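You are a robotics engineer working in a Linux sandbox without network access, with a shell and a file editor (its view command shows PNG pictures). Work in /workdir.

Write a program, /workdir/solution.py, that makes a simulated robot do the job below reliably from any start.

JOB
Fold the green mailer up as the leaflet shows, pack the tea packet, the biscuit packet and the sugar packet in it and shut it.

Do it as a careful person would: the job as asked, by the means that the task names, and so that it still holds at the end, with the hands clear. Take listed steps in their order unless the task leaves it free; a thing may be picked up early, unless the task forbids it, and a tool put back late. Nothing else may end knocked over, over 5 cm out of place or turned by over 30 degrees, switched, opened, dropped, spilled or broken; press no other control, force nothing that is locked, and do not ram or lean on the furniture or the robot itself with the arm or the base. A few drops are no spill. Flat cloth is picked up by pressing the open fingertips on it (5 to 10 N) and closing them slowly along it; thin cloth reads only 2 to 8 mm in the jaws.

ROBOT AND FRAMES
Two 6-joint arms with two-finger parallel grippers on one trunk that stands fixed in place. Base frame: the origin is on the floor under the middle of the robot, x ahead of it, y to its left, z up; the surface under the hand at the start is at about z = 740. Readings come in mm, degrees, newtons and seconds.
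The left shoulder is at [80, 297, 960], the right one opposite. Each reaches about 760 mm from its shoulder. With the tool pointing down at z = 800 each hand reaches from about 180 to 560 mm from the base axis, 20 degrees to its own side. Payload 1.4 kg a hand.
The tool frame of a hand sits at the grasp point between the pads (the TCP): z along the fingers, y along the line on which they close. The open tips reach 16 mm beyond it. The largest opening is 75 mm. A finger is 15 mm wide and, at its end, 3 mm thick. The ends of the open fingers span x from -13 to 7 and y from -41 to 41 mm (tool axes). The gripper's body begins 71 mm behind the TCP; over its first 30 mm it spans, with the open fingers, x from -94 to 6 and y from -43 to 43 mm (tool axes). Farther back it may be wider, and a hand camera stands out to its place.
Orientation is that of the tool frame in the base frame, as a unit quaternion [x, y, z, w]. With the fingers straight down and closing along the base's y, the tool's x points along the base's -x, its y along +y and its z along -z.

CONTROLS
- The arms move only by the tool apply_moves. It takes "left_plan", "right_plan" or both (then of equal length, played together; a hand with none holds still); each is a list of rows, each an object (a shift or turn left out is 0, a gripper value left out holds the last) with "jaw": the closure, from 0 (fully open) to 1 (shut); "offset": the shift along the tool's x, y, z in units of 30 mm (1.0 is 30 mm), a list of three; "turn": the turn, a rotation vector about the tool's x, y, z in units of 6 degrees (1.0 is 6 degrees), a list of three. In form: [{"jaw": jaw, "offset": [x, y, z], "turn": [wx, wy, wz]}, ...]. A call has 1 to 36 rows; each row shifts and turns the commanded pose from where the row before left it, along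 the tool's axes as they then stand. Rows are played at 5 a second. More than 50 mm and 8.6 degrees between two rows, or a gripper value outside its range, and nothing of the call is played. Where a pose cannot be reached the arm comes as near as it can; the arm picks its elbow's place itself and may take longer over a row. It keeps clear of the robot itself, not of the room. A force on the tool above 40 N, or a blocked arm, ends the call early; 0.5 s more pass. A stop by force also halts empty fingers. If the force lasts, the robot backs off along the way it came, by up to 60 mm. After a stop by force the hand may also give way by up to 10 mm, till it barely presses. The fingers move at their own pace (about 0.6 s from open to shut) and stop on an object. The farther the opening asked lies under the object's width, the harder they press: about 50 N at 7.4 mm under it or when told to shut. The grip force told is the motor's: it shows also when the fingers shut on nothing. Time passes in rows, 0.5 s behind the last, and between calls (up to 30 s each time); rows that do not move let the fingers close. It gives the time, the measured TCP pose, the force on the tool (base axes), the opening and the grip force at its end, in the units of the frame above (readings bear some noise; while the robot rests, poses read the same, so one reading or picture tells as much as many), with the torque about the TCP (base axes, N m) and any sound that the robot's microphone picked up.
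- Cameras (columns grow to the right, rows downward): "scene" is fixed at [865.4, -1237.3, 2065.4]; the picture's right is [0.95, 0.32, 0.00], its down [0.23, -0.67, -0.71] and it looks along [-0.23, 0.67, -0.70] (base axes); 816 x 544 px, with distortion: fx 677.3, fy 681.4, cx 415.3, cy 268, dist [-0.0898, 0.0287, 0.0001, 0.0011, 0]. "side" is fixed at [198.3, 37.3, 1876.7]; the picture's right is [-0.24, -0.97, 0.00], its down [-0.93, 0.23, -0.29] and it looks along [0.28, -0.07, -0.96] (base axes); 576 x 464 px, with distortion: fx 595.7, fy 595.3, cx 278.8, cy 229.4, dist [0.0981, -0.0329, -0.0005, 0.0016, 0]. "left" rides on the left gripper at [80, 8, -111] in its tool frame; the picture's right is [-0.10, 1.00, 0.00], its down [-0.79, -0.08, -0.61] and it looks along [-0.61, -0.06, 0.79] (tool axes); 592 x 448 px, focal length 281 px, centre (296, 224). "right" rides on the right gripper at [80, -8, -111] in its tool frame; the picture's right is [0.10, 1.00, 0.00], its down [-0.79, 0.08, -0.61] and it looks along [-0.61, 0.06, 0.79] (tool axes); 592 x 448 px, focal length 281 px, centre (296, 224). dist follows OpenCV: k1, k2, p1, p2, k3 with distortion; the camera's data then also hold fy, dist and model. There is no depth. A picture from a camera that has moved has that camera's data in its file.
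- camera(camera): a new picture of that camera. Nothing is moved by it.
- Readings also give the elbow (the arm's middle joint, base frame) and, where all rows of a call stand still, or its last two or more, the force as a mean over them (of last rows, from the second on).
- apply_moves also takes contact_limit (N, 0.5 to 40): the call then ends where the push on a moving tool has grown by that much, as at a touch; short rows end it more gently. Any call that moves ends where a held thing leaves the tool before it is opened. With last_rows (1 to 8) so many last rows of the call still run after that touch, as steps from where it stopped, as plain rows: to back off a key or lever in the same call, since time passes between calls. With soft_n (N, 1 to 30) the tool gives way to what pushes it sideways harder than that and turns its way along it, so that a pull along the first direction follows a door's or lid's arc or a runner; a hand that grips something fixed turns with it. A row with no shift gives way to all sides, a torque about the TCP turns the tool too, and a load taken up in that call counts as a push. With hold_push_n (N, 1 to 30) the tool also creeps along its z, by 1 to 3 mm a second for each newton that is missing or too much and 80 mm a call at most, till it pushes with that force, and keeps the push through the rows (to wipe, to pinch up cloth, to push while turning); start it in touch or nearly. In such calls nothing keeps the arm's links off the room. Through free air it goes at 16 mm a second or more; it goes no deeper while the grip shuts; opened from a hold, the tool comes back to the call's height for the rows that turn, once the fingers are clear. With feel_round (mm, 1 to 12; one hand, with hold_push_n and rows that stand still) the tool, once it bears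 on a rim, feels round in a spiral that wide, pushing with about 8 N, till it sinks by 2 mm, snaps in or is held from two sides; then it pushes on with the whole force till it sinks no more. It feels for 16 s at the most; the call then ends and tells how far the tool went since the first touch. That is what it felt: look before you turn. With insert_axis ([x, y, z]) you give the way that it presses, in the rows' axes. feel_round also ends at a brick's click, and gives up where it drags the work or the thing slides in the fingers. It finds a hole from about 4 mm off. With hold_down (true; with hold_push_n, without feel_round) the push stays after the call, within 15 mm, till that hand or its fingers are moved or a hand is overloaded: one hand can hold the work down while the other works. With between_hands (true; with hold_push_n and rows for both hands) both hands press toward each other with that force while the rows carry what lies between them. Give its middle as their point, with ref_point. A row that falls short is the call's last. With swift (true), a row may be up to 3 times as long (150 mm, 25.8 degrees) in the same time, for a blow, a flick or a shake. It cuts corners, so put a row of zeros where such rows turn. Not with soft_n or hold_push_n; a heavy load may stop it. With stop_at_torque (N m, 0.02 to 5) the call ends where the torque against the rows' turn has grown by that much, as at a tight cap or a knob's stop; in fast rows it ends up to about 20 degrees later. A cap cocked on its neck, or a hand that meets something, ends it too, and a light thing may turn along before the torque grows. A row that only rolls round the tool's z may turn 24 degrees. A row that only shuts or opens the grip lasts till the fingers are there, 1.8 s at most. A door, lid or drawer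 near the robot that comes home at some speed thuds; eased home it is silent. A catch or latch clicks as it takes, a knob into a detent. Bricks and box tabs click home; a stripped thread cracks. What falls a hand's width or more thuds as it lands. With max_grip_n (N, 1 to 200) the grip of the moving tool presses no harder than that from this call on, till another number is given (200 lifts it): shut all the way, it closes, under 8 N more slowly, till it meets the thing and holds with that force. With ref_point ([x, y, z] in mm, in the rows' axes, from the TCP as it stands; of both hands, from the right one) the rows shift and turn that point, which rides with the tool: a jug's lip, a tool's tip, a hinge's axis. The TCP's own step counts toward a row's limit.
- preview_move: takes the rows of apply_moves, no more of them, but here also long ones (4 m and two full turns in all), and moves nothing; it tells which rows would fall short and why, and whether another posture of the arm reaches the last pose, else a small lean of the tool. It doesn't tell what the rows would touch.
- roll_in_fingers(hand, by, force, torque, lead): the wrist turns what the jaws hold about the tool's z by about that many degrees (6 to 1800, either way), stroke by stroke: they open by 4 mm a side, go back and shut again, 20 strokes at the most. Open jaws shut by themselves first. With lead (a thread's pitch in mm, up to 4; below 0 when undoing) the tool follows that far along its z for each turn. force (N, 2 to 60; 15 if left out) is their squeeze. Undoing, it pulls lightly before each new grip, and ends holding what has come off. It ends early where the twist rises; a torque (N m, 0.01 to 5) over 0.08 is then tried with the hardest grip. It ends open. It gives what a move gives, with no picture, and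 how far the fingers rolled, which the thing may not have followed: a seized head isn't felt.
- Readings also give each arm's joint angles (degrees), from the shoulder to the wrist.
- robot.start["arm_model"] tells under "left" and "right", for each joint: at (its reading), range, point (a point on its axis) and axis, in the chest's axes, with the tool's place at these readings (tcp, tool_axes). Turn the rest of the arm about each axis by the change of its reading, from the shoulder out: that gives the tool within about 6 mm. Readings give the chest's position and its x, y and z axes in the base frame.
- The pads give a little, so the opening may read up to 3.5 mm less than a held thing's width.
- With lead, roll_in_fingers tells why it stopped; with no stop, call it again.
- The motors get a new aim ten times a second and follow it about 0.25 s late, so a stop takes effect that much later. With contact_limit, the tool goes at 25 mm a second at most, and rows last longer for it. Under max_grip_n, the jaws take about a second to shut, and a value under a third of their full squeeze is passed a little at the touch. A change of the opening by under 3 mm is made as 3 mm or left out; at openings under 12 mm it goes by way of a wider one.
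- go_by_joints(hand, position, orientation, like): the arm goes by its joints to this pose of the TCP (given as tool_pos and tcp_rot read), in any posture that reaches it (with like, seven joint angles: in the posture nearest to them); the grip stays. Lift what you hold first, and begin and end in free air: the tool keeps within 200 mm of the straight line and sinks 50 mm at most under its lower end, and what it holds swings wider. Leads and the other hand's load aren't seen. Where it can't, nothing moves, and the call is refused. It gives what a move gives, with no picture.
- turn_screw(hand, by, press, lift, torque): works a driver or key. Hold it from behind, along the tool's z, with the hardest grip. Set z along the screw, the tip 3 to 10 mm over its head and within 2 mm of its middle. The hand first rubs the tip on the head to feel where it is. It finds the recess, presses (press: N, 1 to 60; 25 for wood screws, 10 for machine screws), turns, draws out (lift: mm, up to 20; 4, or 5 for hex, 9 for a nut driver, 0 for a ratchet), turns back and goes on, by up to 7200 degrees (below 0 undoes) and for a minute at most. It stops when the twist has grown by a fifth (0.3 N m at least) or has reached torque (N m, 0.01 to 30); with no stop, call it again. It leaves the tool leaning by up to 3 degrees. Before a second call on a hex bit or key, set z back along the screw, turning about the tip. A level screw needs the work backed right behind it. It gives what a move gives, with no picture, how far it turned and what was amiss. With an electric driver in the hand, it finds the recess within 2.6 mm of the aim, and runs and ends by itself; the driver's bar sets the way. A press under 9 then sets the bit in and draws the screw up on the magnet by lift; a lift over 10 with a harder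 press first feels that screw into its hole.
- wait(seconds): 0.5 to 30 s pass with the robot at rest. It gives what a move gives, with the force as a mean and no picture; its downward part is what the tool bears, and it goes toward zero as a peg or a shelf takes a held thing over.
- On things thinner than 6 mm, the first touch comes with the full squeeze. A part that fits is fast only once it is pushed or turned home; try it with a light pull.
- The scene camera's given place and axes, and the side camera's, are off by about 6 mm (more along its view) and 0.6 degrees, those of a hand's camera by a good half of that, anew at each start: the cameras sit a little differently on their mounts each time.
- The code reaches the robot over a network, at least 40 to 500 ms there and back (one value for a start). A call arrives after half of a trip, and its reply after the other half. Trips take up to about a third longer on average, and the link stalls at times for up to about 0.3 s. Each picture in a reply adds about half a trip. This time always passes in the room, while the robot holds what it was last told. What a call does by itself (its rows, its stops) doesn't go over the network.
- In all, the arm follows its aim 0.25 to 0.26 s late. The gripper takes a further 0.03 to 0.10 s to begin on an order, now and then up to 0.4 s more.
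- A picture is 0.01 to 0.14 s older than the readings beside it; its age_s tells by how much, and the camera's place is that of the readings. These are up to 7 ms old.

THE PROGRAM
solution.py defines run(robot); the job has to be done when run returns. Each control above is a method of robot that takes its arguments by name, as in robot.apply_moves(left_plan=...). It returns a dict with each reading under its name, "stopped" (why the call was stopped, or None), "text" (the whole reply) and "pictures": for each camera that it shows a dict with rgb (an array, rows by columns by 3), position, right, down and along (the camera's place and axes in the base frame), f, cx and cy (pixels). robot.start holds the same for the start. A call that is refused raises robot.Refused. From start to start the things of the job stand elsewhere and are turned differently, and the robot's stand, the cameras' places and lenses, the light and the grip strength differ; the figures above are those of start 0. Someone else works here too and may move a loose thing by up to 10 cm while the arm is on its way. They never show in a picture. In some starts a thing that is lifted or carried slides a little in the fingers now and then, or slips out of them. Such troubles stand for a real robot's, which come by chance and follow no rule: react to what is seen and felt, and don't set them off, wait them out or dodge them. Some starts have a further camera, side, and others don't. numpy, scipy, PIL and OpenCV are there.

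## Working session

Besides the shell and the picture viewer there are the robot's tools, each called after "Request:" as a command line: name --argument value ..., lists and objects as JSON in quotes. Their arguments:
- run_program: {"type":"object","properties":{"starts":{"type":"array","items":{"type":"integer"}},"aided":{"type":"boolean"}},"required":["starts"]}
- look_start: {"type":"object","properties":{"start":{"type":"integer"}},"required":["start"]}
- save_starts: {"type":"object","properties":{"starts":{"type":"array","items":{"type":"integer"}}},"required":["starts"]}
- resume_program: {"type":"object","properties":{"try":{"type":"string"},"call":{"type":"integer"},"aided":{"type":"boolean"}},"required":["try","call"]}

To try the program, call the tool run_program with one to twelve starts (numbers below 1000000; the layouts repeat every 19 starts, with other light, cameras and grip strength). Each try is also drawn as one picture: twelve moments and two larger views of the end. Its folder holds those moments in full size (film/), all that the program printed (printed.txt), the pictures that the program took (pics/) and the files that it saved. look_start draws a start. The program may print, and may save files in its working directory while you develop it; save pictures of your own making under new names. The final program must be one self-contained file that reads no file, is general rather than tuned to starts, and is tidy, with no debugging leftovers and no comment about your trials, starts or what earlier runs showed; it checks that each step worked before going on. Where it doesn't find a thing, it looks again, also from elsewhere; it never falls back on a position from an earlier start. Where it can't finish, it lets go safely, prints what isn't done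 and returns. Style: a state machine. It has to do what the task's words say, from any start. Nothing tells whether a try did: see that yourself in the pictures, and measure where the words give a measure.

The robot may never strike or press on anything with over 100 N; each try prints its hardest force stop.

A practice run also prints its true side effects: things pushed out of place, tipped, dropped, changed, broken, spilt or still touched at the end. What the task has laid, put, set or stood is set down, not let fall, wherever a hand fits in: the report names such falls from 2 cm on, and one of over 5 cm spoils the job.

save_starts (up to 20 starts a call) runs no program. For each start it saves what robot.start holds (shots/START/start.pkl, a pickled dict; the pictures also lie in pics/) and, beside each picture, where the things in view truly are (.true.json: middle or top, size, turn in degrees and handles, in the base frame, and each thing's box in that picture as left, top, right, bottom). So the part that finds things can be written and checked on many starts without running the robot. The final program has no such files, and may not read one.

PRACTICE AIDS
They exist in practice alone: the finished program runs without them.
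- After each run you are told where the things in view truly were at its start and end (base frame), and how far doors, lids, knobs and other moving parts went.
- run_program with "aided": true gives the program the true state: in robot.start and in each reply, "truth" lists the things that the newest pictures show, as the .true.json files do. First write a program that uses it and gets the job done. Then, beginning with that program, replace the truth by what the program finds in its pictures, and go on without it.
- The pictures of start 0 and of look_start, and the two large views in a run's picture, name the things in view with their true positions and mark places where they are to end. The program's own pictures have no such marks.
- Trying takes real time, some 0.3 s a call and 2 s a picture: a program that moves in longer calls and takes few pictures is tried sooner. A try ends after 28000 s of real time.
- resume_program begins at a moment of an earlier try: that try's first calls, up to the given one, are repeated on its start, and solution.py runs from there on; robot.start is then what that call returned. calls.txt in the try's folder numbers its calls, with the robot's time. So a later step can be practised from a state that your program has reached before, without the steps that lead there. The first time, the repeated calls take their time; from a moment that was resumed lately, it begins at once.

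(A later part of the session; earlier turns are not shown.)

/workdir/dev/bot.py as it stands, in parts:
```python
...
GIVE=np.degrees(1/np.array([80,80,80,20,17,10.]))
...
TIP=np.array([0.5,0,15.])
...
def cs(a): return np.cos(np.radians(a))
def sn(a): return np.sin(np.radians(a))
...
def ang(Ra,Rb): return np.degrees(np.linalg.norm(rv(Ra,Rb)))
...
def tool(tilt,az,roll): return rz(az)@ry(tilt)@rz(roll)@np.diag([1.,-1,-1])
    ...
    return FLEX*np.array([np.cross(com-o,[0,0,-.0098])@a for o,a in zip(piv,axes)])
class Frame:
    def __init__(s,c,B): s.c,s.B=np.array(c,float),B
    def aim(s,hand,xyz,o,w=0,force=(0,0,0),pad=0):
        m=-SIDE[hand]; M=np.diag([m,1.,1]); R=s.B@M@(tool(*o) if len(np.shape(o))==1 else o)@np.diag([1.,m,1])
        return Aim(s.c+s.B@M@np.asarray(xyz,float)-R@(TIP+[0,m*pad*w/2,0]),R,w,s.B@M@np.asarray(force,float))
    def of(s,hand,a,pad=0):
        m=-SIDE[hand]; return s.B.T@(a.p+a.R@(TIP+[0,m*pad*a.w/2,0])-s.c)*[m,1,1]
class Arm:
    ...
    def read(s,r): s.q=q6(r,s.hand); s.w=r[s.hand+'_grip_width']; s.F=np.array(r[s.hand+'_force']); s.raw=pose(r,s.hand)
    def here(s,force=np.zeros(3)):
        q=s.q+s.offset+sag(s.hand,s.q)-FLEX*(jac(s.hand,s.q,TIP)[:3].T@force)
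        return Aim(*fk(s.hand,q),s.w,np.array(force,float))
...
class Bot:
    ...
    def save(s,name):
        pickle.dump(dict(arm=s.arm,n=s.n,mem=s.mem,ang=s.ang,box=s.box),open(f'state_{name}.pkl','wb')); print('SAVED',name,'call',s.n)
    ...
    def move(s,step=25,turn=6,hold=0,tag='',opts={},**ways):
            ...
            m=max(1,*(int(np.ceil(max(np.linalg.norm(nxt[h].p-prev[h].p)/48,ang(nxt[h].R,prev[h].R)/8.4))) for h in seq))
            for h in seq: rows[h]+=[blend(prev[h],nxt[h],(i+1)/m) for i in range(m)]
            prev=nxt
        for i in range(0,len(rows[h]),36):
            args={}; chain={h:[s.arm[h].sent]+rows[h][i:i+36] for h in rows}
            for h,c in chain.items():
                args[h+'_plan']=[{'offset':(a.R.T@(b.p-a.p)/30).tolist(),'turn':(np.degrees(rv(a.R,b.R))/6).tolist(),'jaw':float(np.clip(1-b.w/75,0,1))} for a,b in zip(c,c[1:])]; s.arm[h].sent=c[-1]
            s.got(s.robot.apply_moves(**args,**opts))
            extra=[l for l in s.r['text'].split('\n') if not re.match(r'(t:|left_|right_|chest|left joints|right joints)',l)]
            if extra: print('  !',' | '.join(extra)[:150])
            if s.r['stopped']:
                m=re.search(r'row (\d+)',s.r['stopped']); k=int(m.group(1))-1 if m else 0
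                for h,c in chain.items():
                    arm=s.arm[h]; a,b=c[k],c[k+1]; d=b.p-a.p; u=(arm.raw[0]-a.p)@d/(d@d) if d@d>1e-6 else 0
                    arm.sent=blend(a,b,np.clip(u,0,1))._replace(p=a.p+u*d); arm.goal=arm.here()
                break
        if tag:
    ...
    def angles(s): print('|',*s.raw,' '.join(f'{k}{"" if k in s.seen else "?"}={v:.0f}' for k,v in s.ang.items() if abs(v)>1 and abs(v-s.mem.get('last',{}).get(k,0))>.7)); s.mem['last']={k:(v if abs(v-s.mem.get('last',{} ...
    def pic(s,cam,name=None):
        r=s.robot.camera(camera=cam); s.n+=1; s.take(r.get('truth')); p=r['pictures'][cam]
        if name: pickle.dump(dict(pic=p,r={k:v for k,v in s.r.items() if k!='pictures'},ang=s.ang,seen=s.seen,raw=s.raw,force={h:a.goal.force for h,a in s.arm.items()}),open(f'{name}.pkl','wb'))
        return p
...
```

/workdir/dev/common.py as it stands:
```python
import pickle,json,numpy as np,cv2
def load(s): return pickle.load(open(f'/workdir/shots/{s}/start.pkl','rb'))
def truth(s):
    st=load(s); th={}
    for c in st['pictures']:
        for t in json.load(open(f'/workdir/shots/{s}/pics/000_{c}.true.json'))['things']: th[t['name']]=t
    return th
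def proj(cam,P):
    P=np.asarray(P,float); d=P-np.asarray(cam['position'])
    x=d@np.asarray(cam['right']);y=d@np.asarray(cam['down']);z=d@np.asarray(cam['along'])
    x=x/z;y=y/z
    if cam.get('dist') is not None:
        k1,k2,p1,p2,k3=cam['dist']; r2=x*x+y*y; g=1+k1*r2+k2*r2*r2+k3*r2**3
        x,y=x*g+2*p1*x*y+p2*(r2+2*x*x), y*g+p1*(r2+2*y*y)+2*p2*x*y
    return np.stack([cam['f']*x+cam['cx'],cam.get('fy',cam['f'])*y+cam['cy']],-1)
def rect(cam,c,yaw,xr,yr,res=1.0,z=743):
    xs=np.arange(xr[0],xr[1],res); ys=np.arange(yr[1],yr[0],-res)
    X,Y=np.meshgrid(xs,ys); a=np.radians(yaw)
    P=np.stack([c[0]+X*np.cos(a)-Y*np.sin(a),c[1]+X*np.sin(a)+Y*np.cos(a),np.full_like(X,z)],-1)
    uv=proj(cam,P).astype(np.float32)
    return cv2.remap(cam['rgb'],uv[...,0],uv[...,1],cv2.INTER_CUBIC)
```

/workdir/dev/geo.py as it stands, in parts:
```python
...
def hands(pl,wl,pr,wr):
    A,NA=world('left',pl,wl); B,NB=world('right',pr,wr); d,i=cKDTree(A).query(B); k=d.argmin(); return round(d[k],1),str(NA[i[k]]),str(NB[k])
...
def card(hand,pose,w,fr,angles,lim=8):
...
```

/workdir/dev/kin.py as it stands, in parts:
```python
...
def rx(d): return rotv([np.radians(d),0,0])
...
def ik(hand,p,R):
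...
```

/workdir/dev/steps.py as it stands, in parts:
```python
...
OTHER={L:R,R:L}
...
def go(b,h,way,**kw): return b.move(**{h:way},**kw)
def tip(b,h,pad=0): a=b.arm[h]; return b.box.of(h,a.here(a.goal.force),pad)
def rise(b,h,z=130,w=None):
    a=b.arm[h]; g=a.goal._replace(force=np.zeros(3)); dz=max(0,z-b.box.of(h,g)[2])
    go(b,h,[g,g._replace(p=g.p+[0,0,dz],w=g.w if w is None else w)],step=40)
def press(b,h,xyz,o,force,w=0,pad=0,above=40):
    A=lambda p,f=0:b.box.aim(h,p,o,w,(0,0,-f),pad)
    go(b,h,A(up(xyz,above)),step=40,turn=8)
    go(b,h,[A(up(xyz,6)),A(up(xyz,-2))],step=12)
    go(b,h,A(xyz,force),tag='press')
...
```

```bash
cd /workdir; grep -v IK runs/020_start12/printed.txt | cut -c1-200 | head -26
```

```text
BOTH fear 16 (10, 0, -90) 50 1.5
[array([ 143.6, -103.1,    2.1]), array([143.2, -96.8,   0.4])]
2 [131.5 -96.6   6.2] [-1.7 -2.7  0. ] [125.6 -93.3   9.5] [ 2.3 -1.9  0.4] | [419.0, 43.0, 741.0] -88.0 0 
5 [ 96.5 -81.5  18.3] [ 0.5  2.  -2. ] [ 92.3 -89.5  16.3] [ 1.3 -0.7  1.1] | [419.0, 43.0, 742.0] -88.0 0 
8 [ 89.8 -87.7  18.7] [ 0.1 -0.9  0.6] [ 79.8 -85.7  20.3] [-1.3  0.7  0.4] | [419.0, 43.0, 742.0] -88.0 0 
12 [ 89.8 -89.5  19. ] [0.8 0.8 0.7] [ 76.9 -83.9  29.7] [-0.9  2.  -1.2] | [419.0, 43.0, 742.0] -88.0 0 
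16 [ 91.2 -89.2  25.1] [ 0.8  0.8 -2.2] [ 79.2 -85.3  28.3] [-1.2  0.2  1.5] | [419.0, 43.0, 742.0] -88.0 0 
22 [ 90.8 -88.5  27. ] [ 0.2  0.7 -1.8] [ 81.3 -88.1  30.3] [ 0.1 -0.2 -1.9] | [419.0, 43.0, 742.0] -88.0 0 
30 [ 91.5 -89.7  30.6] [-0.3 -0.1 -2.8] [ 83.8 -89.   32.7] [-0.2  0.9 -1.5] | [419.0, 43.0, 742.0] -88.0 0 
45 [ 94.5 -92.2  35.2] [ 0.6 -0.5 -2.2] [ 88.9 -93.9  34.5] [-0.2  0.  -1.3] | [419.0, 43.0, 742.0] -88.0 0 
60 [ 97.6 -94.3  37.7] [-1.2 -0.5 -1.8] [ 93.  -96.1  37.6] [ 0.4 -2.  -0.4] | [419.0, 43.0, 742.0] -88.0 0 
19 off l at[131.9 -91.1  80.4] e[-3.3  4.4  2.1] F[-0.9  2.6 -0.4] w50 19 off r at[111.5 -98.2  80.6] e[-2.1  1.7  2.3] F[-1.1  1.2  0. ] w50 | [419.0, 43.0, 742.0] -88.0 0 
BOTH wing 16 (10, 0, -90) 50 1.5
[array([132.7, 127.9,   4.2]), array([171.9, 104. ,  -2.7])]
2 [ 90.  130.1  12.8] [ 1.1  3.9 -1.5] [139.2  98.4  10.2] [-2.5  3.1 -0.8] | [414.0, 48.0, 742.0] -87.0 0 
5 [ 67.9 122.4  19. ] [-1.9 -0.9  0.5] [113.7  97.2  13.9] [ 0.6 -2.9  0.9] | [414.0, 48.0, 742.0] -87.0 0 
8 [ 71.3 121.4  17.5] [-1.4 -2.5  1.7] [115.5  94.7   7. ] [-0.   2.4  0.3] | [412.0, 51.0, 742.0] -87.0 0 
12 [ 72.  118.5  15.4] [ 0.6 -0.1 -0.1] [117.9  98.9  18.1] [-0.1 -0.5  0. ] | [412.0, 51.0, 742.0] -87.0 0 
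16 [ 73.4 118.   17.2] [-0.5 -0.5 -0.4] [115.6 100.   24.2] [-0.5  1.9  0.8] | [412.0, 51.0, 742.0] -87.0 0 
22 [ 70.7 112.2  12.6] [ 0.9  1.2 -2.5] [113.5  92.1  17.4] [ 1.5 -2.3 -0.4] | [412.0, 51.0, 742.0] -87.0 0 
30 [ 72.7 109.3  16.6] [-0.3 -1.6 -0.3] [116.2  92.5  21.5] [-1.3  2.5 -0.8] | [406.0, 57.0, 742.0] -87.0 0 
45 [ 77.2 110.9  23.7] [0.4 0.3 0.5] [124.9  81.3  10. ] [ 0.8 -0.3 -1. ] | [406.0, 57.0, 742.0] -87.0 0 
60 [86.6 97.1  9.1] [ 0.8  3.  -1.7] [127.6  82.3  11.7] [-0.3  0.2 -0.5] | [402.0, 65.0, 741.0] -87.0 0 
34 off l at[114.1 146.3  71.2] e[ 16.1 -72.6 -17.1] F[-0.4  2.  -1.5] w50 34 off r at[180.2 113.   72.8] e[  25.5 -101.5  -15.6] F[-0.7  0.9 -1.7] w50 | [401.0, 65.0, 742.0] -87.0 0 
BOTH inner 16 (10, 0, -90) 50 1.5
[array([243.1,  -4.6,   2.5]), array([243.8,  -5.4,  -2.1])]
```

```bash
cd /workdir; cat > solution.py <<'EOF'
import sys; sys.path.insert(0,'/workdir/dev')
from steps import *
def pry2(b,h,edge,radius,name,push=14,o=tool(10,0,-90),w=40,lift=1.0,angles=(3,8,16,30,45,60)):
    box=b.box; A=lambda p,f=(0,0,0):box.aim(h,p,o,w,f,-1); x,y=edge; print('PRY',name,push,w,lift); T=lambda:box.of(h,b.arm[h].here(b.arm[h].goal.force),-1)
    go(b,h,A((x+10,y,30)),step=40,turn=8)
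    go(b,h,[A((x+10,y,6)),A((x+10,y,-3))],step=12)
    go(b,h,A((x+10,y,0),(0,0,-3))); z=T()[2]
    g=OTHER[h]; hold=b.arm[g].goal; f=A((0,0,0),(push*.4,0,0)).force
    go(b,h,[A((x,y,z),(-2,0,-3))],step=5)
    b.move(**{h:A((x,y,z),(-push,0,-3)),g:hold._replace(force=hold.force+f)},tag='push'); x=T()[0]; print(T())
    for a in angles:
        go(b,h,A((x-radius*(1-cs(a)),y,z+radius*sn(a)),(-push*cs(a)-lift*sn(a),0,lift*cs(a)-push*sn(a))),step=4)
        print(a,T(),box.B.T@b.arm[h].F,end=' '); b.angles()
        if a>8 and b.ang[name]<2: break
    b.move(**{h:[b.arm[h].goal._replace(force=np.zeros(3)),A((x+5,y,radius+20))],g:hold},tag='off')
def run(robot):
    b=Bot(robot,('018','a'))
    go(b,L,b.arm[L].goal._replace(force=np.array([0,0,-24.])),tag='hold')
    pry2(b,R,(144,-92),54,'fearR')
    rise(b,L,60); rise(b,R,120)
    b.move(left=b.box.aim(L,(156,200,120),rx(30)@tool(10,0,-90),40),right=b.box.aim(R,(20,180,120),(45,-45,-60)),step=40,turn=8)
    press(b,R,(20,190,3),(45,-45,-60),22)
    pry2(b,L,(146,198),64,'wingL',o=rx(30)@tool(10,0,-90))
    b.pic('scene','s2'); b.pic(L,'l2')
EOF
cat > tmp/t.py <<'EOF'
import sys; sys.path.insert(0,'/workdir/dev')
from plan import *
B=Frame([408,50,740],rz(-90))
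for t in (20,30,40):
    a=B.aim('left',(156,198,0),rx(t)@tool(10,0,-90),40,pad=-1); print(t,ik('left',a.p,a.R), geo.card('left',a[:2],40,(B.c,B.B),{},30))
a=B.aim('left',(120,198,50),rx(30)@tool(10,0,-90),40,pad=-1)
for o in ((45,-45,-60),(45,-45,0),(40,-60,-90),(45,-30,-90)):
    c=B.aim('right',(20,190,3),o); print(o,ik('right',c.p,c.R),geo.hands(a[:2],40,c[:2],0),geo.card('right',c[:2],0,(B.c,B.B),{},30)['table'])
EOF
python3 tmp/t.py
```

```text
20 (array([ 8.9, 66.7, 52.9, 39.1, 83.1,  8.4]), np.float64(24.18116606431608)) {'table': (np.float64(-3.3), 'f+0'), 'wingL': (np.float64(0.5), 'f-0')}
30 (array([ 9.5, 56.8, 75.7, 16.4, 84.8,  8.2]), np.float64(46.94212926875416)) {'table': (np.float64(-4.2), 'f+0'), 'wingL': (np.float64(-0.8), 'f-0')}
40 (array([10.1, 51.6, 91.5, -4. , 86.5,  7.7]), np.float64(62.79304946476435)) {'table': (np.float64(-4.9), 'f+0'), 'outerL': (np.float64(21.2), 'cam'), 'topL': (np.float64(20.4), 'cam'), 'innerL': (np.float64(19.0), 'cam'), 'bearL': (np.float64(27.6), 'cam'), 'wingL': (np.float64(-1.1), 'f-0')}
(45, -45, -60) (array([24.7, 67.1, 65.6,  4.2, 75.8, 45.3]), np.float64(36.86628485495574)) (np.float64(95.9), 'f-2', 'body') (np.float64(-1.1), 'f-0')
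(45, -45, 0) (array([ 29.1,  65.7,  64.6,   5.8,  78.8, -11.4]), np.float64(35.877536687796855)) (np.float64(48.0), 'body', 'body') (np.float64(-1.9), 'f-0')
(40, -60, -90) (array([26.9, 63.7, 73.3,  3. , 88. , 87.6]), np.float64(30.363516381781366)) (np.float64(70.2), 'cam', 'cam') (np.float64(0.9), 'f-0')
(45, -30, -90) (array([21. , 73.8, 54.2, 14.1, 63.6, 60.2]), np.float64(25.467430733933973)) (np.float64(105.6), 'f-0', 'f+0') (np.float64(0.9), 'f-0')
```

```bash
cd /workdir; python3 - <<'EOF'
import re
s=open('dev/bot.py').read()
s=s.replace("class Frame:","""def clearance(o,w=0,pad=0):
    R=tool(*o) if len(np.shape(o))==1 else o
    return -min((R@(np.array([x,y,16.])-TIP-[0,pad*w/2,0]))[2] for x in (-4.5,6.5) for y in (-w/2-2,w/2+2))
class Frame:""")
open('dev/bot.py','w').write(s)
s=open('solution.py').read()
s=s.replace("go(b,h,[A((x+10,y,6)),A((x+10,y,-3))],step=12)\n    go(b,h,A((x+10,y,0),(0,0,-3)))","z=clearance(o,w,-1); go(b,h,[A((x+10,y,z+6)),A((x+10,y,z-3))],step=12)\n    go(b,h,A((x+10,y,z),(0,0,-3)))").replace('rx(30)','rx(22)').replace('(45,-45,-60)','(40,-45,-75)')
open('solution.py','w').write(s)
EOF
```

```text
(no output)
```

Request:
resume_program --try "018_start12" --call 4 --aided true

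```text
start 12: the program ran to its end; ended at 53 s after 30 calls; force stops 0; side effects: none; picture: runs/021_start12/film.png
truly, at the start (base frame, mm): green mailer middle [408.0, 50.0, 741.0], turned -90.0 degrees; tea packet middle [303.0, 476.0, 748.0], turned 45.0 degrees; green mailer inside top [412.0, 50.0, 743.0], turned -90.0 degrees; biscuit packet middle [433.0, 354.0, 748.0], turned -27.0 degrees; sugar packet middle [297.0, -202.0, 748.0], turned -116.0 degrees; green mailer right front ear middle [314.0, -67.0, 741.0], turned to -0.0 degrees (shut 90.0, open 0.0); green mailer front wall middle [313.0, 49.0, 741.0], turned to -0.0 degrees (shut 90.0, open 0.0); green mailer right outer wall middle [408.0, -80.0, 741.0], turned to -0.0 degrees (shut 90.0, open 0.0); green mailer left inner wall middle [407.0, 259.0, 741.0], turned to 0.0 degrees (shut 90.0, open 0.0); green mailer right wall top middle [408.0, -120.0, 741.0], turned to 0.0 degrees (shut 90.0, open 0.0); green mailer left wall top middle [407.0, 220.0, 741.0], turned to 0.0 degrees (shut 90.0, open 0.0); green mailer left front ear middle [313.0, 166.0, 741.0], turned to -0.0 degrees (shut 90.0, open 0.0); green mailer right inner wall middle [408.0, -159.0, 741.0], turned to 0.0 degrees (shut 90.0, open 0.0); green mailer left outer wall middle [407.0, 180.0, 741.0], turned to -0.0 degrees (shut 90.0, open 0.0); green mailer right back ear middle [502.0, -66.0, 741.0], turned to 0.0 degrees (shut 90.0, open 0.0); green mailer back wall middle [503.0, 50.0, 741.0], turned to -0.0 degrees (shut 90.0, open 0.0)
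truly, at the end (base frame, mm): green mailer middle [395.0, 18.0, 742.0], turned -95.0 degrees; tea packet middle [303.0, 476.0, 748.0], turned 45.0 degrees; green mailer inside top [399.0, 17.0, 743.0], turned -95.0 degrees; sugar packet middle [291.0, -205.0, 748.0], turned -113.0 degrees; green mailer lid middle [584.0, 1.0, 742.0], turned to 0.0 degrees (shut 90.0, open 0.0); green mailer back wall middle [490.0, 9.0, 742.0], turned to -0.0 degrees (shut 90.0, open 0.0); green mailer left lid wing middle [593.0, 110.0, 742.0], turned to -0.0 degrees (shut 90.0, open 0.0); green mailer tuck flap middle [673.0, -7.0, 742.0], turned to 0.1 degrees (shut 90.0, open 0.0); green mailer left back ear middle [499.0, 125.0, 742.0], turned to 0.0 degrees (shut 90.0, open 0.0); green mailer right lid wing middle [574.0, -108.0, 742.0], turned to 0.2 degrees (shut 90.0, open 0.0); green mailer right back ear middle [478.0, -107.0, 742.0], turned to 0.1 degrees (shut 90.0, open 0.0); green mailer left outer wall middle [406.0, 147.0, 742.0], turned to -0.0 degrees (shut 90.0, open 0.0); green mailer left wall top middle [410.0, 187.0, 742.0], turned to 0.0 degrees (shut 90.0, open 0.0); green mailer right outer wall middle [383.0, -112.0, 742.0], turned to -0.0 degrees (shut 90.0, open 0.0); green mailer left inner wall middle [413.0, 226.0, 742.0], turned to -0.0 degrees (shut 90.0, open 0.0); green mailer right wall top middle [380.0, -151.0, 742.0], turned to 0.0 degrees (shut 90.0, open 0.0)
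truly, parts that move: green mailer right front ear turns from 90 (shut) to 0 (open) degrees: -0 at the start, -0 to 43.1 on the way, 17.6 at the end; green mailer front wall turns from 90 (shut) to 0 (open) degrees: -0 at the start, -0 to -0 on the way, 0 at the end; green mailer right outer wall turns from 90 (shut) to 0 (open) degrees: -0 at the start, -0 to -0 on the way, -0 at the end; green mailer left inner wall turns from 90 (shut) to 0 (open) degrees: 0 at the start, 0 to 0 on the way, -0 at the end; green mailer right wall top turns from 90 (shut) to 0 (open) degrees: 0 at the start, 0 to 0 on the way, 0 at the end; green mailer left wall top turns from 90 (shut) to 0 (open) degrees: 0 at the start, 0 to 0 on the way, 0 at the end; green mailer left front ear turns from 90 (shut) to 0 (open) degrees: -0 at the start, -0 to -0 on the way, 0 at the end; green mailer right inner wall turns from 90 (shut) to 0 (open) degrees: 0 at the start, 0 to 0 on the way, -0 at the end
5 hold l at[  43.2 -100.4    3.7] e[ 2.2 -4.4  0.7] F[ 6.  -0.9 28. ] w0 | [409.0, 46.0, 742.0] -89.0 0 
PRY fearR 14 40 1.0
10 push r at[122.4 -94.4   3.7] e[-1.9 -2.4  0.5] F[11.7  0.2 -2.3] w41 10 push l at[  42.7 -101.1    4.3] e[ 1.7 -5.2  1.3] F[ 7.1  2.5 19.2] w0 | [409.0, 46.0, 742.0] -89.0 0 
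[142.5 -94.4   0.2]
3 [142.7 -93.8   7.3] [ 8.9 -1.5 -1.8] | [409.0, 46.0, 742.0] -89.0 0 fearR=8
8 [142.2 -94.5  10.3] [ 9.1  0.2 -1.9] | [409.0, 46.0, 742.0] -89.0 0 fearR=10
16 [140.6 -94.6  15.4] [11.3  0.8 -0.6] | [409.0, 46.0, 742.0] -89.0 0 fearR=16
30 [136.6 -94.3  26. ] [9.5 1.9 0.2] | [409.0, 46.0, 742.0] -89.0 0 fearR=28
45 [132.5 -93.9  32.3] [8.  0.9 1.2] | [409.0, 46.0, 742.0] -89.0 0 fearR=36
60 [127.1 -93.5  38.1] [7.1 0.3 2. ] | [409.0, 46.0, 742.0] -89.0 0 fearR=43
17 off r at[127.7 -88.   78. ] e[-0.1  4.   0.6] F[-1.9  2.9 -0.8] w40 17 off l at[  42.8 -100.4    3.5] e[ 1.8 -4.4  0.5] F[ 7.2 -0.3 29.1] w0 | [409.0, 46.0, 742.0] -89.0 0 fearR=18
  ! stops so far: 1 | stopped in row 7 (right hand): the arm was blocked; the commanded pose is now the measured one
23 press r at[ 19.6 187.2   1. ] e[0. 0. 0.] F[ 1.1 -2.5  3.5] w0 | [409.0, 45.0, 742.0] -89.0 0 
PRY wingL 14 40 1.0
  ! stops so far: 1
  ! stops so far: 1
  ! stops so far: 1
  ! stops so far: 1
  ! stops so far: 1
28 push l at[ 95.2 184.4  18.1] e[-79.1  -9.6   9.6] F[ 1.2 -6.6  2.1] w40 28 push r at[-49.3 171.6  10.4] e[-21.1 -28.2   9.3] F[-0.3  1.9  0.6] w0 | [395.0, 18.0, 742.0] -95.0 0 
[ 67.5 181.8  11.8]
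  ! stops so far: 1
3 [-12.8 190.7  42.8] [-4.8 -6.9 -0.5] | [395.0, 18.0, 742.0] -95.0 0 
  ! left hand out of reach, approached as far as the arm can: row 2 (row 2: the arm would meet the other arm; short by 10.0 mm and 1.0 degrees) | stops so
8 [-23.5 192.9  46.1] [-6.1  7.4 -2.2] | [395.0, 18.0, 742.0] -95.0 0 
  ! left hand out of reach, approached as far as the arm can: row 1 (row 1: the arm would meet the other arm; short by 40.0 mm and 5.0 degrees) | stops so
16 [-23.9 193.4  46.5] [-7.3  5.4 -2.9] | [395.0, 18.0, 742.0] -95.0 0 
  ! left hand out of reach, approached as far as the arm can: row 1 (row 1: the arm would meet the other arm; short by 11.0 mm and 2.0 degrees) | stops so
32 off l at[ -6.  202.7  51.7] e[-107.2    1.   -35.5] F[ 4.7  5.7 -1.8] w39 32 off r at[-35.5 173.3   6.7] e[ -7.3 -26.5   5.6] F[ 6.1 -1.8  2.7] w0 | [395.0, 18.0, 742.0] -95.0 0
```

```bash
cd /workdir; grep -h -i "blocked" runs/*/printed.txt | head; grep -l hold_push runs/*/solution.py; cat > tmp/t.py <<'EOF'
import sys; sys.path.insert(0,'/workdir/dev')
from plan import *
B=Frame([408,50,740],rz(-90))
for h,p,o,F in (('left',(40,-95,3),(30,0,-90),(0,0,-24)),('left',(40,-95,3),(30,0,-90),(-5.6,0,-24)),('right',(20,190,3),(40,-45,-75),(0,0,-22)),('left',(10,25,3),(30,0,-90),(0,0,-20)),('right',(144,-92,0),(10,0,-90),(-14,0,0)),('left',(146,198,0),rx(22)@tool(10,0,-90),(-14,0,0))):
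    a=B.aim(h,p,o,0,F); q,m=ik(h,a.p,a.R); t=jac(h,q,TIP)[:3].T@a.force; p2,R2=fk(h,q+GIVE*t); print(h,p,F,'torque',t,'dq',GIVE*t,'dp',p2-a.p,round(np.linalg.norm(p2-a.p)),'dR',round(ang(a.R,R2),1))
EOF
python3 tmp/t.py; tail -5 runs/021_start12/calls.txt; sed -n 20,26p runs/021_start12/calls.txt | cut -c1-400
```

```text
  ! stops so far: 1 | stopped in row 7 (right hand): the arm was blocked; the commanded pose is now the measured one
left (40, -95, 3) (0, 0, -24) torque [-0.   7.   3.6  0.2  2.4 -0.5] dq [-0.   5.   2.6  0.5  8.  -3.1] dp [-29.6  35.8 -41.3] 62 dR 10.9
left (40, -95, 3) (-5.6, 0, -24) torque [ 1.4  6.6  2.7 -0.3  1.6 -0.3] dq [ 1.   4.7  1.9 -0.8  5.5 -1.8] dp [-24.5  20.4 -35.7] 48 dR 7.8
right (20, 190, 3) (0, 0, -22) torque [ 0.  13.3  7.9  2.9  1.4 -0.6] dq [ 0.   9.6  5.7  8.3  4.6 -3.5] dp [ -96.   -58.8 -137.4] 178 dR 23.5
left (10, 25, 3) (0, 0, -20) torque [ 0.   8.2  4.1  0.1  2.  -0.4] dq [ 0.   5.9  2.9  0.2  6.6 -2.5] dp [-35.3  32.2 -59.4] 76 dR 10.6
right (144, -92, 0) (-14, 0, 0) torque [ 3.6 -1.5 -3.1 -1.8 -2.1  0.6] dq [ 2.6 -1.1 -2.2 -5.1 -7.1  3.5] dp [13.1 51.5 20.9] 57 dR 10.7
left (146, 198, 0) (-14, 0, 0) torque [ 7.6 -0.4 -0.6 -0.5 -2.5  0.6] dq [ 5.5 -0.3 -0.5 -1.4 -8.3  3.5] dp [-11.3 -78.2  12.4] 80 dR 10.8
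30 50.5 s apply_moves
31 51.3 s apply_moves
32 52.1 s apply_moves
33 52.2 s camera
34 52.4 s camera
20 31.5 s apply_moves
21 32.7 s apply_moves
22 34.4 s apply_moves
23 36.9 s apply_moves
24 38.3 s apply_moves
25 39.7 s apply_moves
26 40.9 s apply_moves
```

```bash
cd /workdir; sed -i "s/if not re.match(r'(t:|left_/if not re.match(r'(stops so far|t:|left_/" dev/bot.py; cat > solution.py <<'EOF'
import sys; sys.path.insert(0,'/workdir/dev')
from steps import *
def ramp(b,h,xyz,o):
    press(b,h,xyz,o,10)
    for f in range(12,36,2):
        go(b,h,b.box.aim(h,xyz,o,0,(0,0,-f))); a=b.arm[h]
        print(f,'dq',ik(h,a.sent.p,a.sent.R)[0]-a.q,'dp',round(np.linalg.norm(a.sent.p-a.raw[0])),'dR',round(ang(a.sent.R,a.raw[1]),1),a.F,tip(b,h))
        if b.r['stopped']: break
    rise(b,h,100)
def run(robot):
    b=Bot(robot,('018','a'))
    rise(b,L,60)
    ramp(b,L,(10,6,3),(30,0,-90))
    ramp(b,L,(40,100,3),(10,0,-90))
    ramp(b,L,(40,-95,3),(45,0,0))
EOF
```

```text
(no output)
```

Request:
resume_program --try "018_start12" --call 4 --aided true

```text
start 12: the program ran to its end; ended at 165 s after 60 calls; force stops 1, the hardest at 40 N; side effects: tp box flap is still touched; picture: runs/022_start12/film.png
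truly, at the start (base frame, mm): green mailer middle [408.0, 50.0, 741.0], turned -90.0 degrees; tea packet middle [303.0, 476.0, 748.0], turned 45.0 degrees; green mailer inside top [412.0, 50.0, 743.0], turned -90.0 degrees; biscuit packet middle [433.0, 354.0, 748.0], turned -27.0 degrees; sugar packet middle [297.0, -202.0, 748.0], turned -116.0 degrees; green mailer right front ear middle [314.0, -67.0, 741.0], turned to -0.0 degrees (shut 90.0, open 0.0); green mailer front wall middle [313.0, 49.0, 741.0], turned to -0.0 degrees (shut 90.0, open 0.0); green mailer right outer wall middle [408.0, -80.0, 741.0], turned to -0.0 degrees (shut 90.0, open 0.0); green mailer left inner wall middle [407.0, 259.0, 741.0], turned to 0.0 degrees (shut 90.0, open 0.0); green mailer right wall top middle [408.0, -120.0, 741.0], turned to 0.0 degrees (shut 90.0, open 0.0); green mailer left wall top middle [407.0, 220.0, 741.0], turned to 0.0 degrees (shut 90.0, open 0.0); green mailer left front ear middle [313.0, 166.0, 741.0], turned to -0.0 degrees (shut 90.0, open 0.0); green mailer right inner wall middle [408.0, -159.0, 741.0], turned to 0.0 degrees (shut 90.0, open 0.0); green mailer left outer wall middle [407.0, 180.0, 741.0], turned to -0.0 degrees (shut 90.0, open 0.0); green mailer right back ear middle [502.0, -66.0, 741.0], turned to 0.0 degrees (shut 90.0, open 0.0); green mailer back wall middle [503.0, 50.0, 741.0], turned to -0.0 degrees (shut 90.0, open 0.0)
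truly, at the end (base frame, mm): green mailer middle [355.0, 15.0, 742.0], turned -12.0 degrees; tea packet middle [303.0, 476.0, 748.0], turned 45.0 degrees; green mailer inside top [356.0, 19.0, 743.0], turned -12.0 degrees; biscuit packet middle [387.0, 390.0, 748.0], turned -53.0 degrees; sugar packet middle [297.0, -202.0, 748.0], turned -116.0 degrees; green mailer tuck flap middle [413.0, 288.0, 741.0], turned to -0.0 degrees (shut 90.0, open 0.0); green mailer lid middle [394.0, 200.0, 741.0], turned to 0.0 degrees (shut 90.0, open 0.0); green mailer left lid wing middle [288.0, 223.0, 742.0], turned to 0.2 degrees (shut 90.0, open 0.0); green mailer right lid wing middle [501.0, 177.0, 742.0], turned to 0.6 degrees (shut 90.0, open 0.0); green mailer front wall middle [335.0, -79.0, 742.0], turned to 0.1 degrees (shut 90.0, open 0.0); green mailer back wall middle [375.0, 108.0, 742.0], turned to -0.0 degrees (shut 90.0, open 0.0); green mailer left front ear middle [221.0, -53.0, 742.0], turned to 0.1 degrees (shut 90.0, open 0.0); green mailer left back ear middle [261.0, 131.0, 742.0], turned to 0.3 degrees (shut 90.0, open 0.0); green mailer right front ear middle [449.0, -102.0, 742.0], turned to 0.2 degrees (shut 90.0, open 0.0); green mailer right back ear middle [488.0, 82.0, 742.0], turned to 0.3 degrees (shut 90.0, open 0.0); green mailer left outer wall middle [228.0, 42.0, 742.0], turned to 0.0 degrees (shut 90.0, open 0.0)
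truly, parts that move: green mailer right front ear turns from 90 (shut) to 0 (open) degrees: -0 at the start, -0 to 0.2 on the way, 0.2 at the end; green mailer front wall turns from 90 (shut) to 0 (open) degrees: -0 at the start, -0 to 0.1 on the way, 0.1 at the end; green mailer right outer wall turns from 90 (shut) to 0 (open) degrees: -0 at the start, -0 to 0.1 on the way, 0 at the end; green mailer left inner wall turns from 90 (shut) to 0 (open) degrees: 0 at the start, 0 to 0 on the way, 0 at the end; green mailer right wall top turns from 90 (shut) to 0 (open) degrees: 0 at the start, 0 to 0 on the way, 0 at the end; green mailer left wall top turns from 90 (shut) to 0 (open) degrees: 0 at the start, 0 to 0 on the way, 0 at the end; green mailer left front ear turns from 90 (shut) to 0 (open) degrees: -0 at the start, -0 to 0.1 on the way, 0.1 at the end; green mailer right inner wall turns from 90 (shut) to 0 (open) degrees: 0 at the start, 0 to 0 on the way, -0 at the end
as far as the arm can: row 2 (row 2: the arm is stretched; short by 25.0 mm and 5.0 degrees)
  ! left hand out of reach, approached as far as the arm can: row 2 (row 2: the arm is stretched; short by 17.0 mm and 5.0 degrees)
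  ! left hand out of reach, approached as far as the arm can: row 5 (row 5: the arm can't take that pose from this posture; short by 24.0 mm and 8.0 degre
39 press l at[ 75.4 200.7  15.3] e[ 39.9 302.2  12.3] F[ 0.2 -1.6  1.6] w0 | [417.0, 55.0, 742.0] -86.0 0 
  ! left hand out of reach, approached as far as the arm can: row 12 (row 12: joint 6 at its end (1 is at the shoulder); short by 5.0 mm and 3.0 degrees)
12 dq [  36.6  -26.5   61.7  -67.4  -20.9 -168.6] dp 272 dR 144.1 [ 6.  -1.9 10.1] [ 94.6 197.5   4.5]
  ! left hand out of reach, approached as far as the arm can: row 35 (row 35: joint 6 at its end (1 is at the shoulder); short by 5.0 mm and 4.0 degrees)
  ! left hand out of reach, approached as far as the arm can: row 1 (row 1: joint 6 at its end (1 is at the shoulder); short by 7.0 mm and 5.0 degrees)
14 dq [  55.   -31.9   82.  -107.8   10.7 -120.3] dp 282 dR 171.2 [-2.7 -4.7  9.8] [ 96.7 193.2   4.2]
16 dq [  62.8  -37.1   89.5 -117.1   19.4 -111.3] dp 289 dR 171.0 [-5.6 -4.1 11. ] [ 94.3 197.3   4.7]
18 dq [  66.9  -40.5   95.4 -120.1   25.7 -106.7] dp 302 dR 171.1 [-6.1 -4.4 11.5] [ 86.9 208.7   5.6]
20 dq [  68.9  -42.1   98.  -120.5   29.2 -104.6] dp 310 dR 170.6 [-7.2 -5.2 11.2] [ 75.6 217.9   5.6]
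22 dq [  71.5  -43.6  100.4 -120.8   33.6 -101.6] dp 317 dR 170.3 [-6.2 -4.6 13.5] [ 68.1 220.8   6.2]
24 dq [  71.9  -43.1   99.8 -118.6   35.9 -100.6] dp 317 dR 171.0 [-7.3 -3.3 12.2] [ 61.7 226.2   6.3]
26 dq [  73.7  -44.2  102.4 -118.1   38.7  -97.6] dp 328 dR 171.9 [-10.7  -2.6  15.1] [ 50.6 231.    6.9]
28 dq [  74.4  -44.2  102.6 -115.7   42.8  -96.4] dp 335 dR 171.6 [-10.   -3.5  16. ] [ 41.8 237.1   7.5]
30 dq [  74.7  -43.    99.9 -113.4   45.   -95.2] dp 331 dR 171.6 [-9.  -1.7 14.2] [ 31.6 242.4   8.1]
32 dq [  77.4  -44.   102.2 -109.5   51.4  -90.1] dp 355 dR 173.2 [-11.9  -4.   18.2] [ 19.8 250.5   8.2]
  ! left hand out of reach, approached as far as the arm can: row 7 (row 7: joint 6 at its end (1 is at the shoulder); short by 10.0 mm and 3.0 degrees)
34 dq [  75.1  -36.1   89.3 -101.9   55.4  -88.4] dp 337 dR 175.1 [-7.2 -0.1 19.2] [  9.7 257.8   8.8]
  ! stopped in row 3 (left hand): the force on the tool passed its limit at 40 N (the readings are from after the stop); the commanded pose is now the mea
```

```bash
cd /workdir; cut -c1-220 runs/022_start12/printed.txt | head -40
```

```text
8 press l at[11.3  5.3  5.5] e[ 1.3 -0.7  2.5] F[-1.9  3.8  8.6] w0 | [409.0, 45.0, 741.0] -89.0 0 
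12 dq [ 0.2  4.8  0.6 -1.   5.1 -2.2] dp 49 dR 6.6 [-3.   3.6 15.1] [9.5 3.5 3.9]
14 dq [-0.1  5.   1.3 -1.2  6.6 -2.3] dp 57 dR 8.0 [-3.8  2.9 17.2] [10.   4.2  4.1]
16 dq [ 0.5  3.1  2.7 -0.3  7.3 -1.3] dp 52 dR 8.9 [ 2.8  1.6 13.3] [9.2 3.8 4.7]
18 dq [ 0.5  6.1  1.9  0.8  8.1 -1.5] dp 72 dR 11.5 [-1.6  2.4 18.3] [9.2 3.2 4.1]
20 dq [ 0.5  4.2  3.3 -0.2  8.8 -1.8] dp 66 dR 11.0 [ 1.4  0.4 17.5] [8.8 3.9 5.1]
22 dq [ 0.5  6.9  3.   0.3  9.4 -2. ] dp 87 dR 13.5 [-1.6  3.2 23.5] [9.3 2.9 3.2]
24 dq [ 0.5  5.4  3.5  0.3 10.1 -2.3] dp 80 dR 13.2 [ 1.9  1.2 20.2] [9.  3.1 3.9]
26 dq [ 0.7  8.   3.2  1.  11.5 -2.5] dp 101 dR 16.2 [-2.1  3.2 27.4] [8.9 2.8 3.3]
28 dq [ 0.7  6.3  3.8  0.5 12.2 -2.8] dp 92 dR 15.7 [ 2.2  1.2 23.7] [9.4 0.9 2.9]
30 dq [ 0.7  6.8  2.9  2.2 12.9 -3.1] dp 95 dR 16.9 [-1.7  2.5 21.7] [8.5 2.7 4.1]
32 dq [ 0.7  7.2  3.4  2.  13.5 -3.4] dp 102 dR 18.0 [ 0.   1.4 23.2] [8.4 3.1 4.1]
34 dq [ 0.7  7.8  3.5  2.  14.3 -3.6] dp 108 dR 19.0 [-1.2  0.5 25.6] [9.  1.4 3.6]
24 press l at[38.7 99.1  5.3] e[-1.3 -0.9  2.3] F[-1.6  5.9  8.7] w0 | [409.0, 45.0, 741.0] -89.0 0 
12 dq [-0.2  5.4  2.6 -1.9  3.4  0.1] dp 63 dR 7.0 [ 3.  -0.6 15.9] [39.8 99.3  3.6]
14 dq [ 0.2  5.7  1.7 -2.3  3.7 -0. ] dp 62 dR 6.3 [-2.9  2.  15.5] [37.3 98.2  3.3]
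16 dq [-0.2  4.   3.  -2.   4.1 -0.1] dp 54 dR 6.4 [ 4.2 -2.6 13.3] [39.4 99.7  4.6]
18 dq [ 0.2  6.9  2.6 -1.1  4.4 -0.1] dp 79 dR 9.5 [-2.3  2.4 18.6] [37.6 97.   2.8]
20 dq [-0.2  5.6  3.  -1.8  4.7 -0.3] dp 69 dR 8.2 [ 4.2 -2.2 17.2] [39.4 99.   3.6]
22 dq [ 0.2  8.2  3.4 -1.4  5.1 -1.6] dp 94 dR 11.3 [-1.9  1.  23.4] [37.4 97.1  2.6]
24 dq [-0.2  6.6  4.1 -2.5  5.4 -1.7] dp 84 dR 9.7 [ 3.1 -0.9 22.3] [39.4 98.5  3. ]
26 dq [ 0.2  9.8  3.2 -1.3  5.7 -1.7] dp 109 dR 13.1 [-1.7  1.3 27.1] [37.5 96.2  2. ]
28 dq [-0.2  7.9  2.9 -2.9  6.1 -0.6] dp 90 dR 9.8 [ 1.9 -2.  22.8] [40.  96.6  1.8]
30 dq [ 0.2 10.9  3.1 -3.   6.4 -0.7] dp 117 dR 12.8 [-1.2  1.5 29.4] [38.5 93.  -3.5]
  ! stopped in row 1 (left hand): the arm was blocked (hand on something outside); the commanded pose is now the measured one
32 dq [-2.1 -5.1 20.1 -1.6  6.6 -2.8] dp 96 dR 14.5 [0.5 1.1 5.9] [37.4 98.9  5.3]
IK! left -14 [20.2 75.  14.3 87.  79.8 21.4]
  ! left hand out of reach, approached as far as the arm can: row 3 (row 3: the arm can't take that pose from this posture; short by 25.0 mm and 3.0 degre
  ! left hand out of reach, approached as far as the arm can: row 2 (row 2: the arm is stretched; short by 25.0 mm and 5.0 degrees)
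  ! left hand out of reach, approached as far as the arm can: row 2 (row 2: the arm is stretched; short by 17.0 mm and 5.0 degrees)
  ! left hand out of reach, approached as far as the arm can: row 5 (row 5: the arm can't take that pose from this posture; short by 24.0 mm and 8.0 degre
39 press l at[ 75.4 200.7  15.3] e[ 39.9 302.2  12.3] F[ 0.2 -1.6  1.6] w0 | [417.0, 55.0, 742.0] -86.0 0 
  ! left hand out of reach, approached as far as the arm can: row 12 (row 12: joint 6 at its end (1 is at the shoulder); short by 5.0 mm and 3.0 degrees)
12 dq [  36.6  -26.5   61.7  -67.4  -20.9 -168.6] dp 272 dR 144.1 [ 6.  -1.9 10.1] [ 94.6 197.5   4.5]
  ! left hand out of reach, approached as far as the arm can: row 35 (row 35: joint 6 at its end (1 is at the shoulder); short by 5.0 mm and 4.0 degrees)
  ! left hand out of reach, approached as far as the arm can: row 1 (row 1: joint 6 at its end (1 is at the shoulder); short by 7.0 mm and 5.0 degrees)
14 dq [  55.   -31.9   82.  -107.8   10.7 -120.3] dp 282 dR 171.2 [-2.7 -4.7  9.8] [ 96.7 193.2   4.2]
16 dq [  62.8  -37.1   89.5 -117.1   19.4 -111.3] dp 289 dR 171.0 [-5.6 -4.1 11. ] [ 94.3 197.3   4.7]
18 dq [  66.9  -40.5   95.4 -120.1   25.7 -106.7] dp 302 dR 171.1 [-6.1 -4.4 11.5] [ 86.9 208.7   5.6]
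20 dq [  68.9  -42.1   98.  -120.5   29.2 -104.6] dp 310 dR 170.6 [-7.2 -5.2 11.2] [ 75.6 217.9   5.6]
```

```bash
cd /workdir; cat > tmp/t.py <<'EOF'
import sys; sys.path.insert(0,'/workdir/dev')
from common import *
from PIL import Image,ImageDraw
W=Image.new('RGB',(5*380,4*250))
for s in range(19):
    st=load(s); th=truth(s); cam=st['pictures']['scene']
    im=Image.fromarray(rect(cam,(0,0),-90,(-760,760),(50,1050),res=4,z=740)); d=ImageDraw.Draw(im)
    P=lambda x,y:((-y+760)/4,(1050-x)/4)
    for x in (200,400,600,800): d.line([P(x,760),P(x,730)],fill='red')
    for y in (-600,-400,-200,0,200,400,600): d.line([P(50,y),P(80,y)],fill='red')
    d.line([P(*p) for p in ((281,159),(353,159),(353,263),(471,263),(471,159),(650,159),(726,92),(726,-62),(650,-129),(471,-129),(471,-233),(353,-233),(353,-129),(281,-129),(281,159))],fill='red')
    d.text((2,2),str(s),fill='yellow',font_size=16); W.paste(im,(s%5*380,s//5*250))
    print(s,*[f"{k[:3]} {th[k]['centre'][0]:.0f},{th[k]['centre'][1]:.0f},{th[k]['yaw']:.0f}" for k in ('green mailer','tea packet','biscuit packet','sugar packet') if k in th],sep=' | ')
W.save('tmp/a.png')
EOF
python3 tmp/t.py
```

```text
0 | gre 449,50,-57 | tea 373,398,-24 | bis 532,409,-113 | sug 481,-223,-51
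1 | gre 506,18,113 | tea 370,368,-38 | bis 585,255,-108 | sug 437,-332,-109
2 | gre 407,51,-68 | tea 541,334,177 | bis 328,374,165 | sug 301,-214,55
3 | gre 398,27,-58 | tea 364,323,176 | bis 507,348,55 | sug 345,-200,128
4 | gre 470,54,-46 | tea 378,435,65 | bis 427,309,179 | sug 382,-350,-48
5 | gre 464,-28,149 | tea 529,277,-151 | bis 332,213,-79 | sug 534,-309,102
6 | gre 455,-142,53 | tea 333,301,-109 | bis 560,150,126 | sug 343,-433,-71
7 | gre 310,3,-91 | tea 439,266,176 | bis 388,381,93 | sug 417,-380,7
8 | gre 398,77,-67 | tea 440,499,-164 | bis 335,408,163 | sug 503,-230,-144
9 | gre 453,105,-88 | tea 661,330,0 | bis 657,435,-176 | sug 408,-241,118
10 | gre 375,-75,-40 | tea 237,230,124 | bis 297,353,-77 | sug 269,-333,-129
11 | gre 401,-124,-90 | tea 392,214,139 | bis 569,248,82 | sug 570,-335,-106
12 | gre 408,50,-90 | tea 303,476,45 | bis 433,354,-27 | sug 297,-202,-116
13 | gre 421,25,-101 | tea 420,459,-10 | bis 582,301,170 | sug 393,-291,-59
14 | gre 450,16,-32 | tea 426,470,107 | bis 359,266,-28 | sug 389,-223,-89
15 | gre 378,95,-77 | tea 565,512,54 | bis 580,391,90 | sug 323,-192,-120
16 | gre 433,-37,-33 | tea 538,432,67 | bis 686,314,78 | sug 496,-397,-78
17 | gre 492,-158,-147 | tea 561,193,-52 | bis 360,107,21 | sug 350,-425,-60
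18 | gre 524,-123,35 | tea 349,245,-157 | bis 486,238,-8 | sug 334,-465,-63
```

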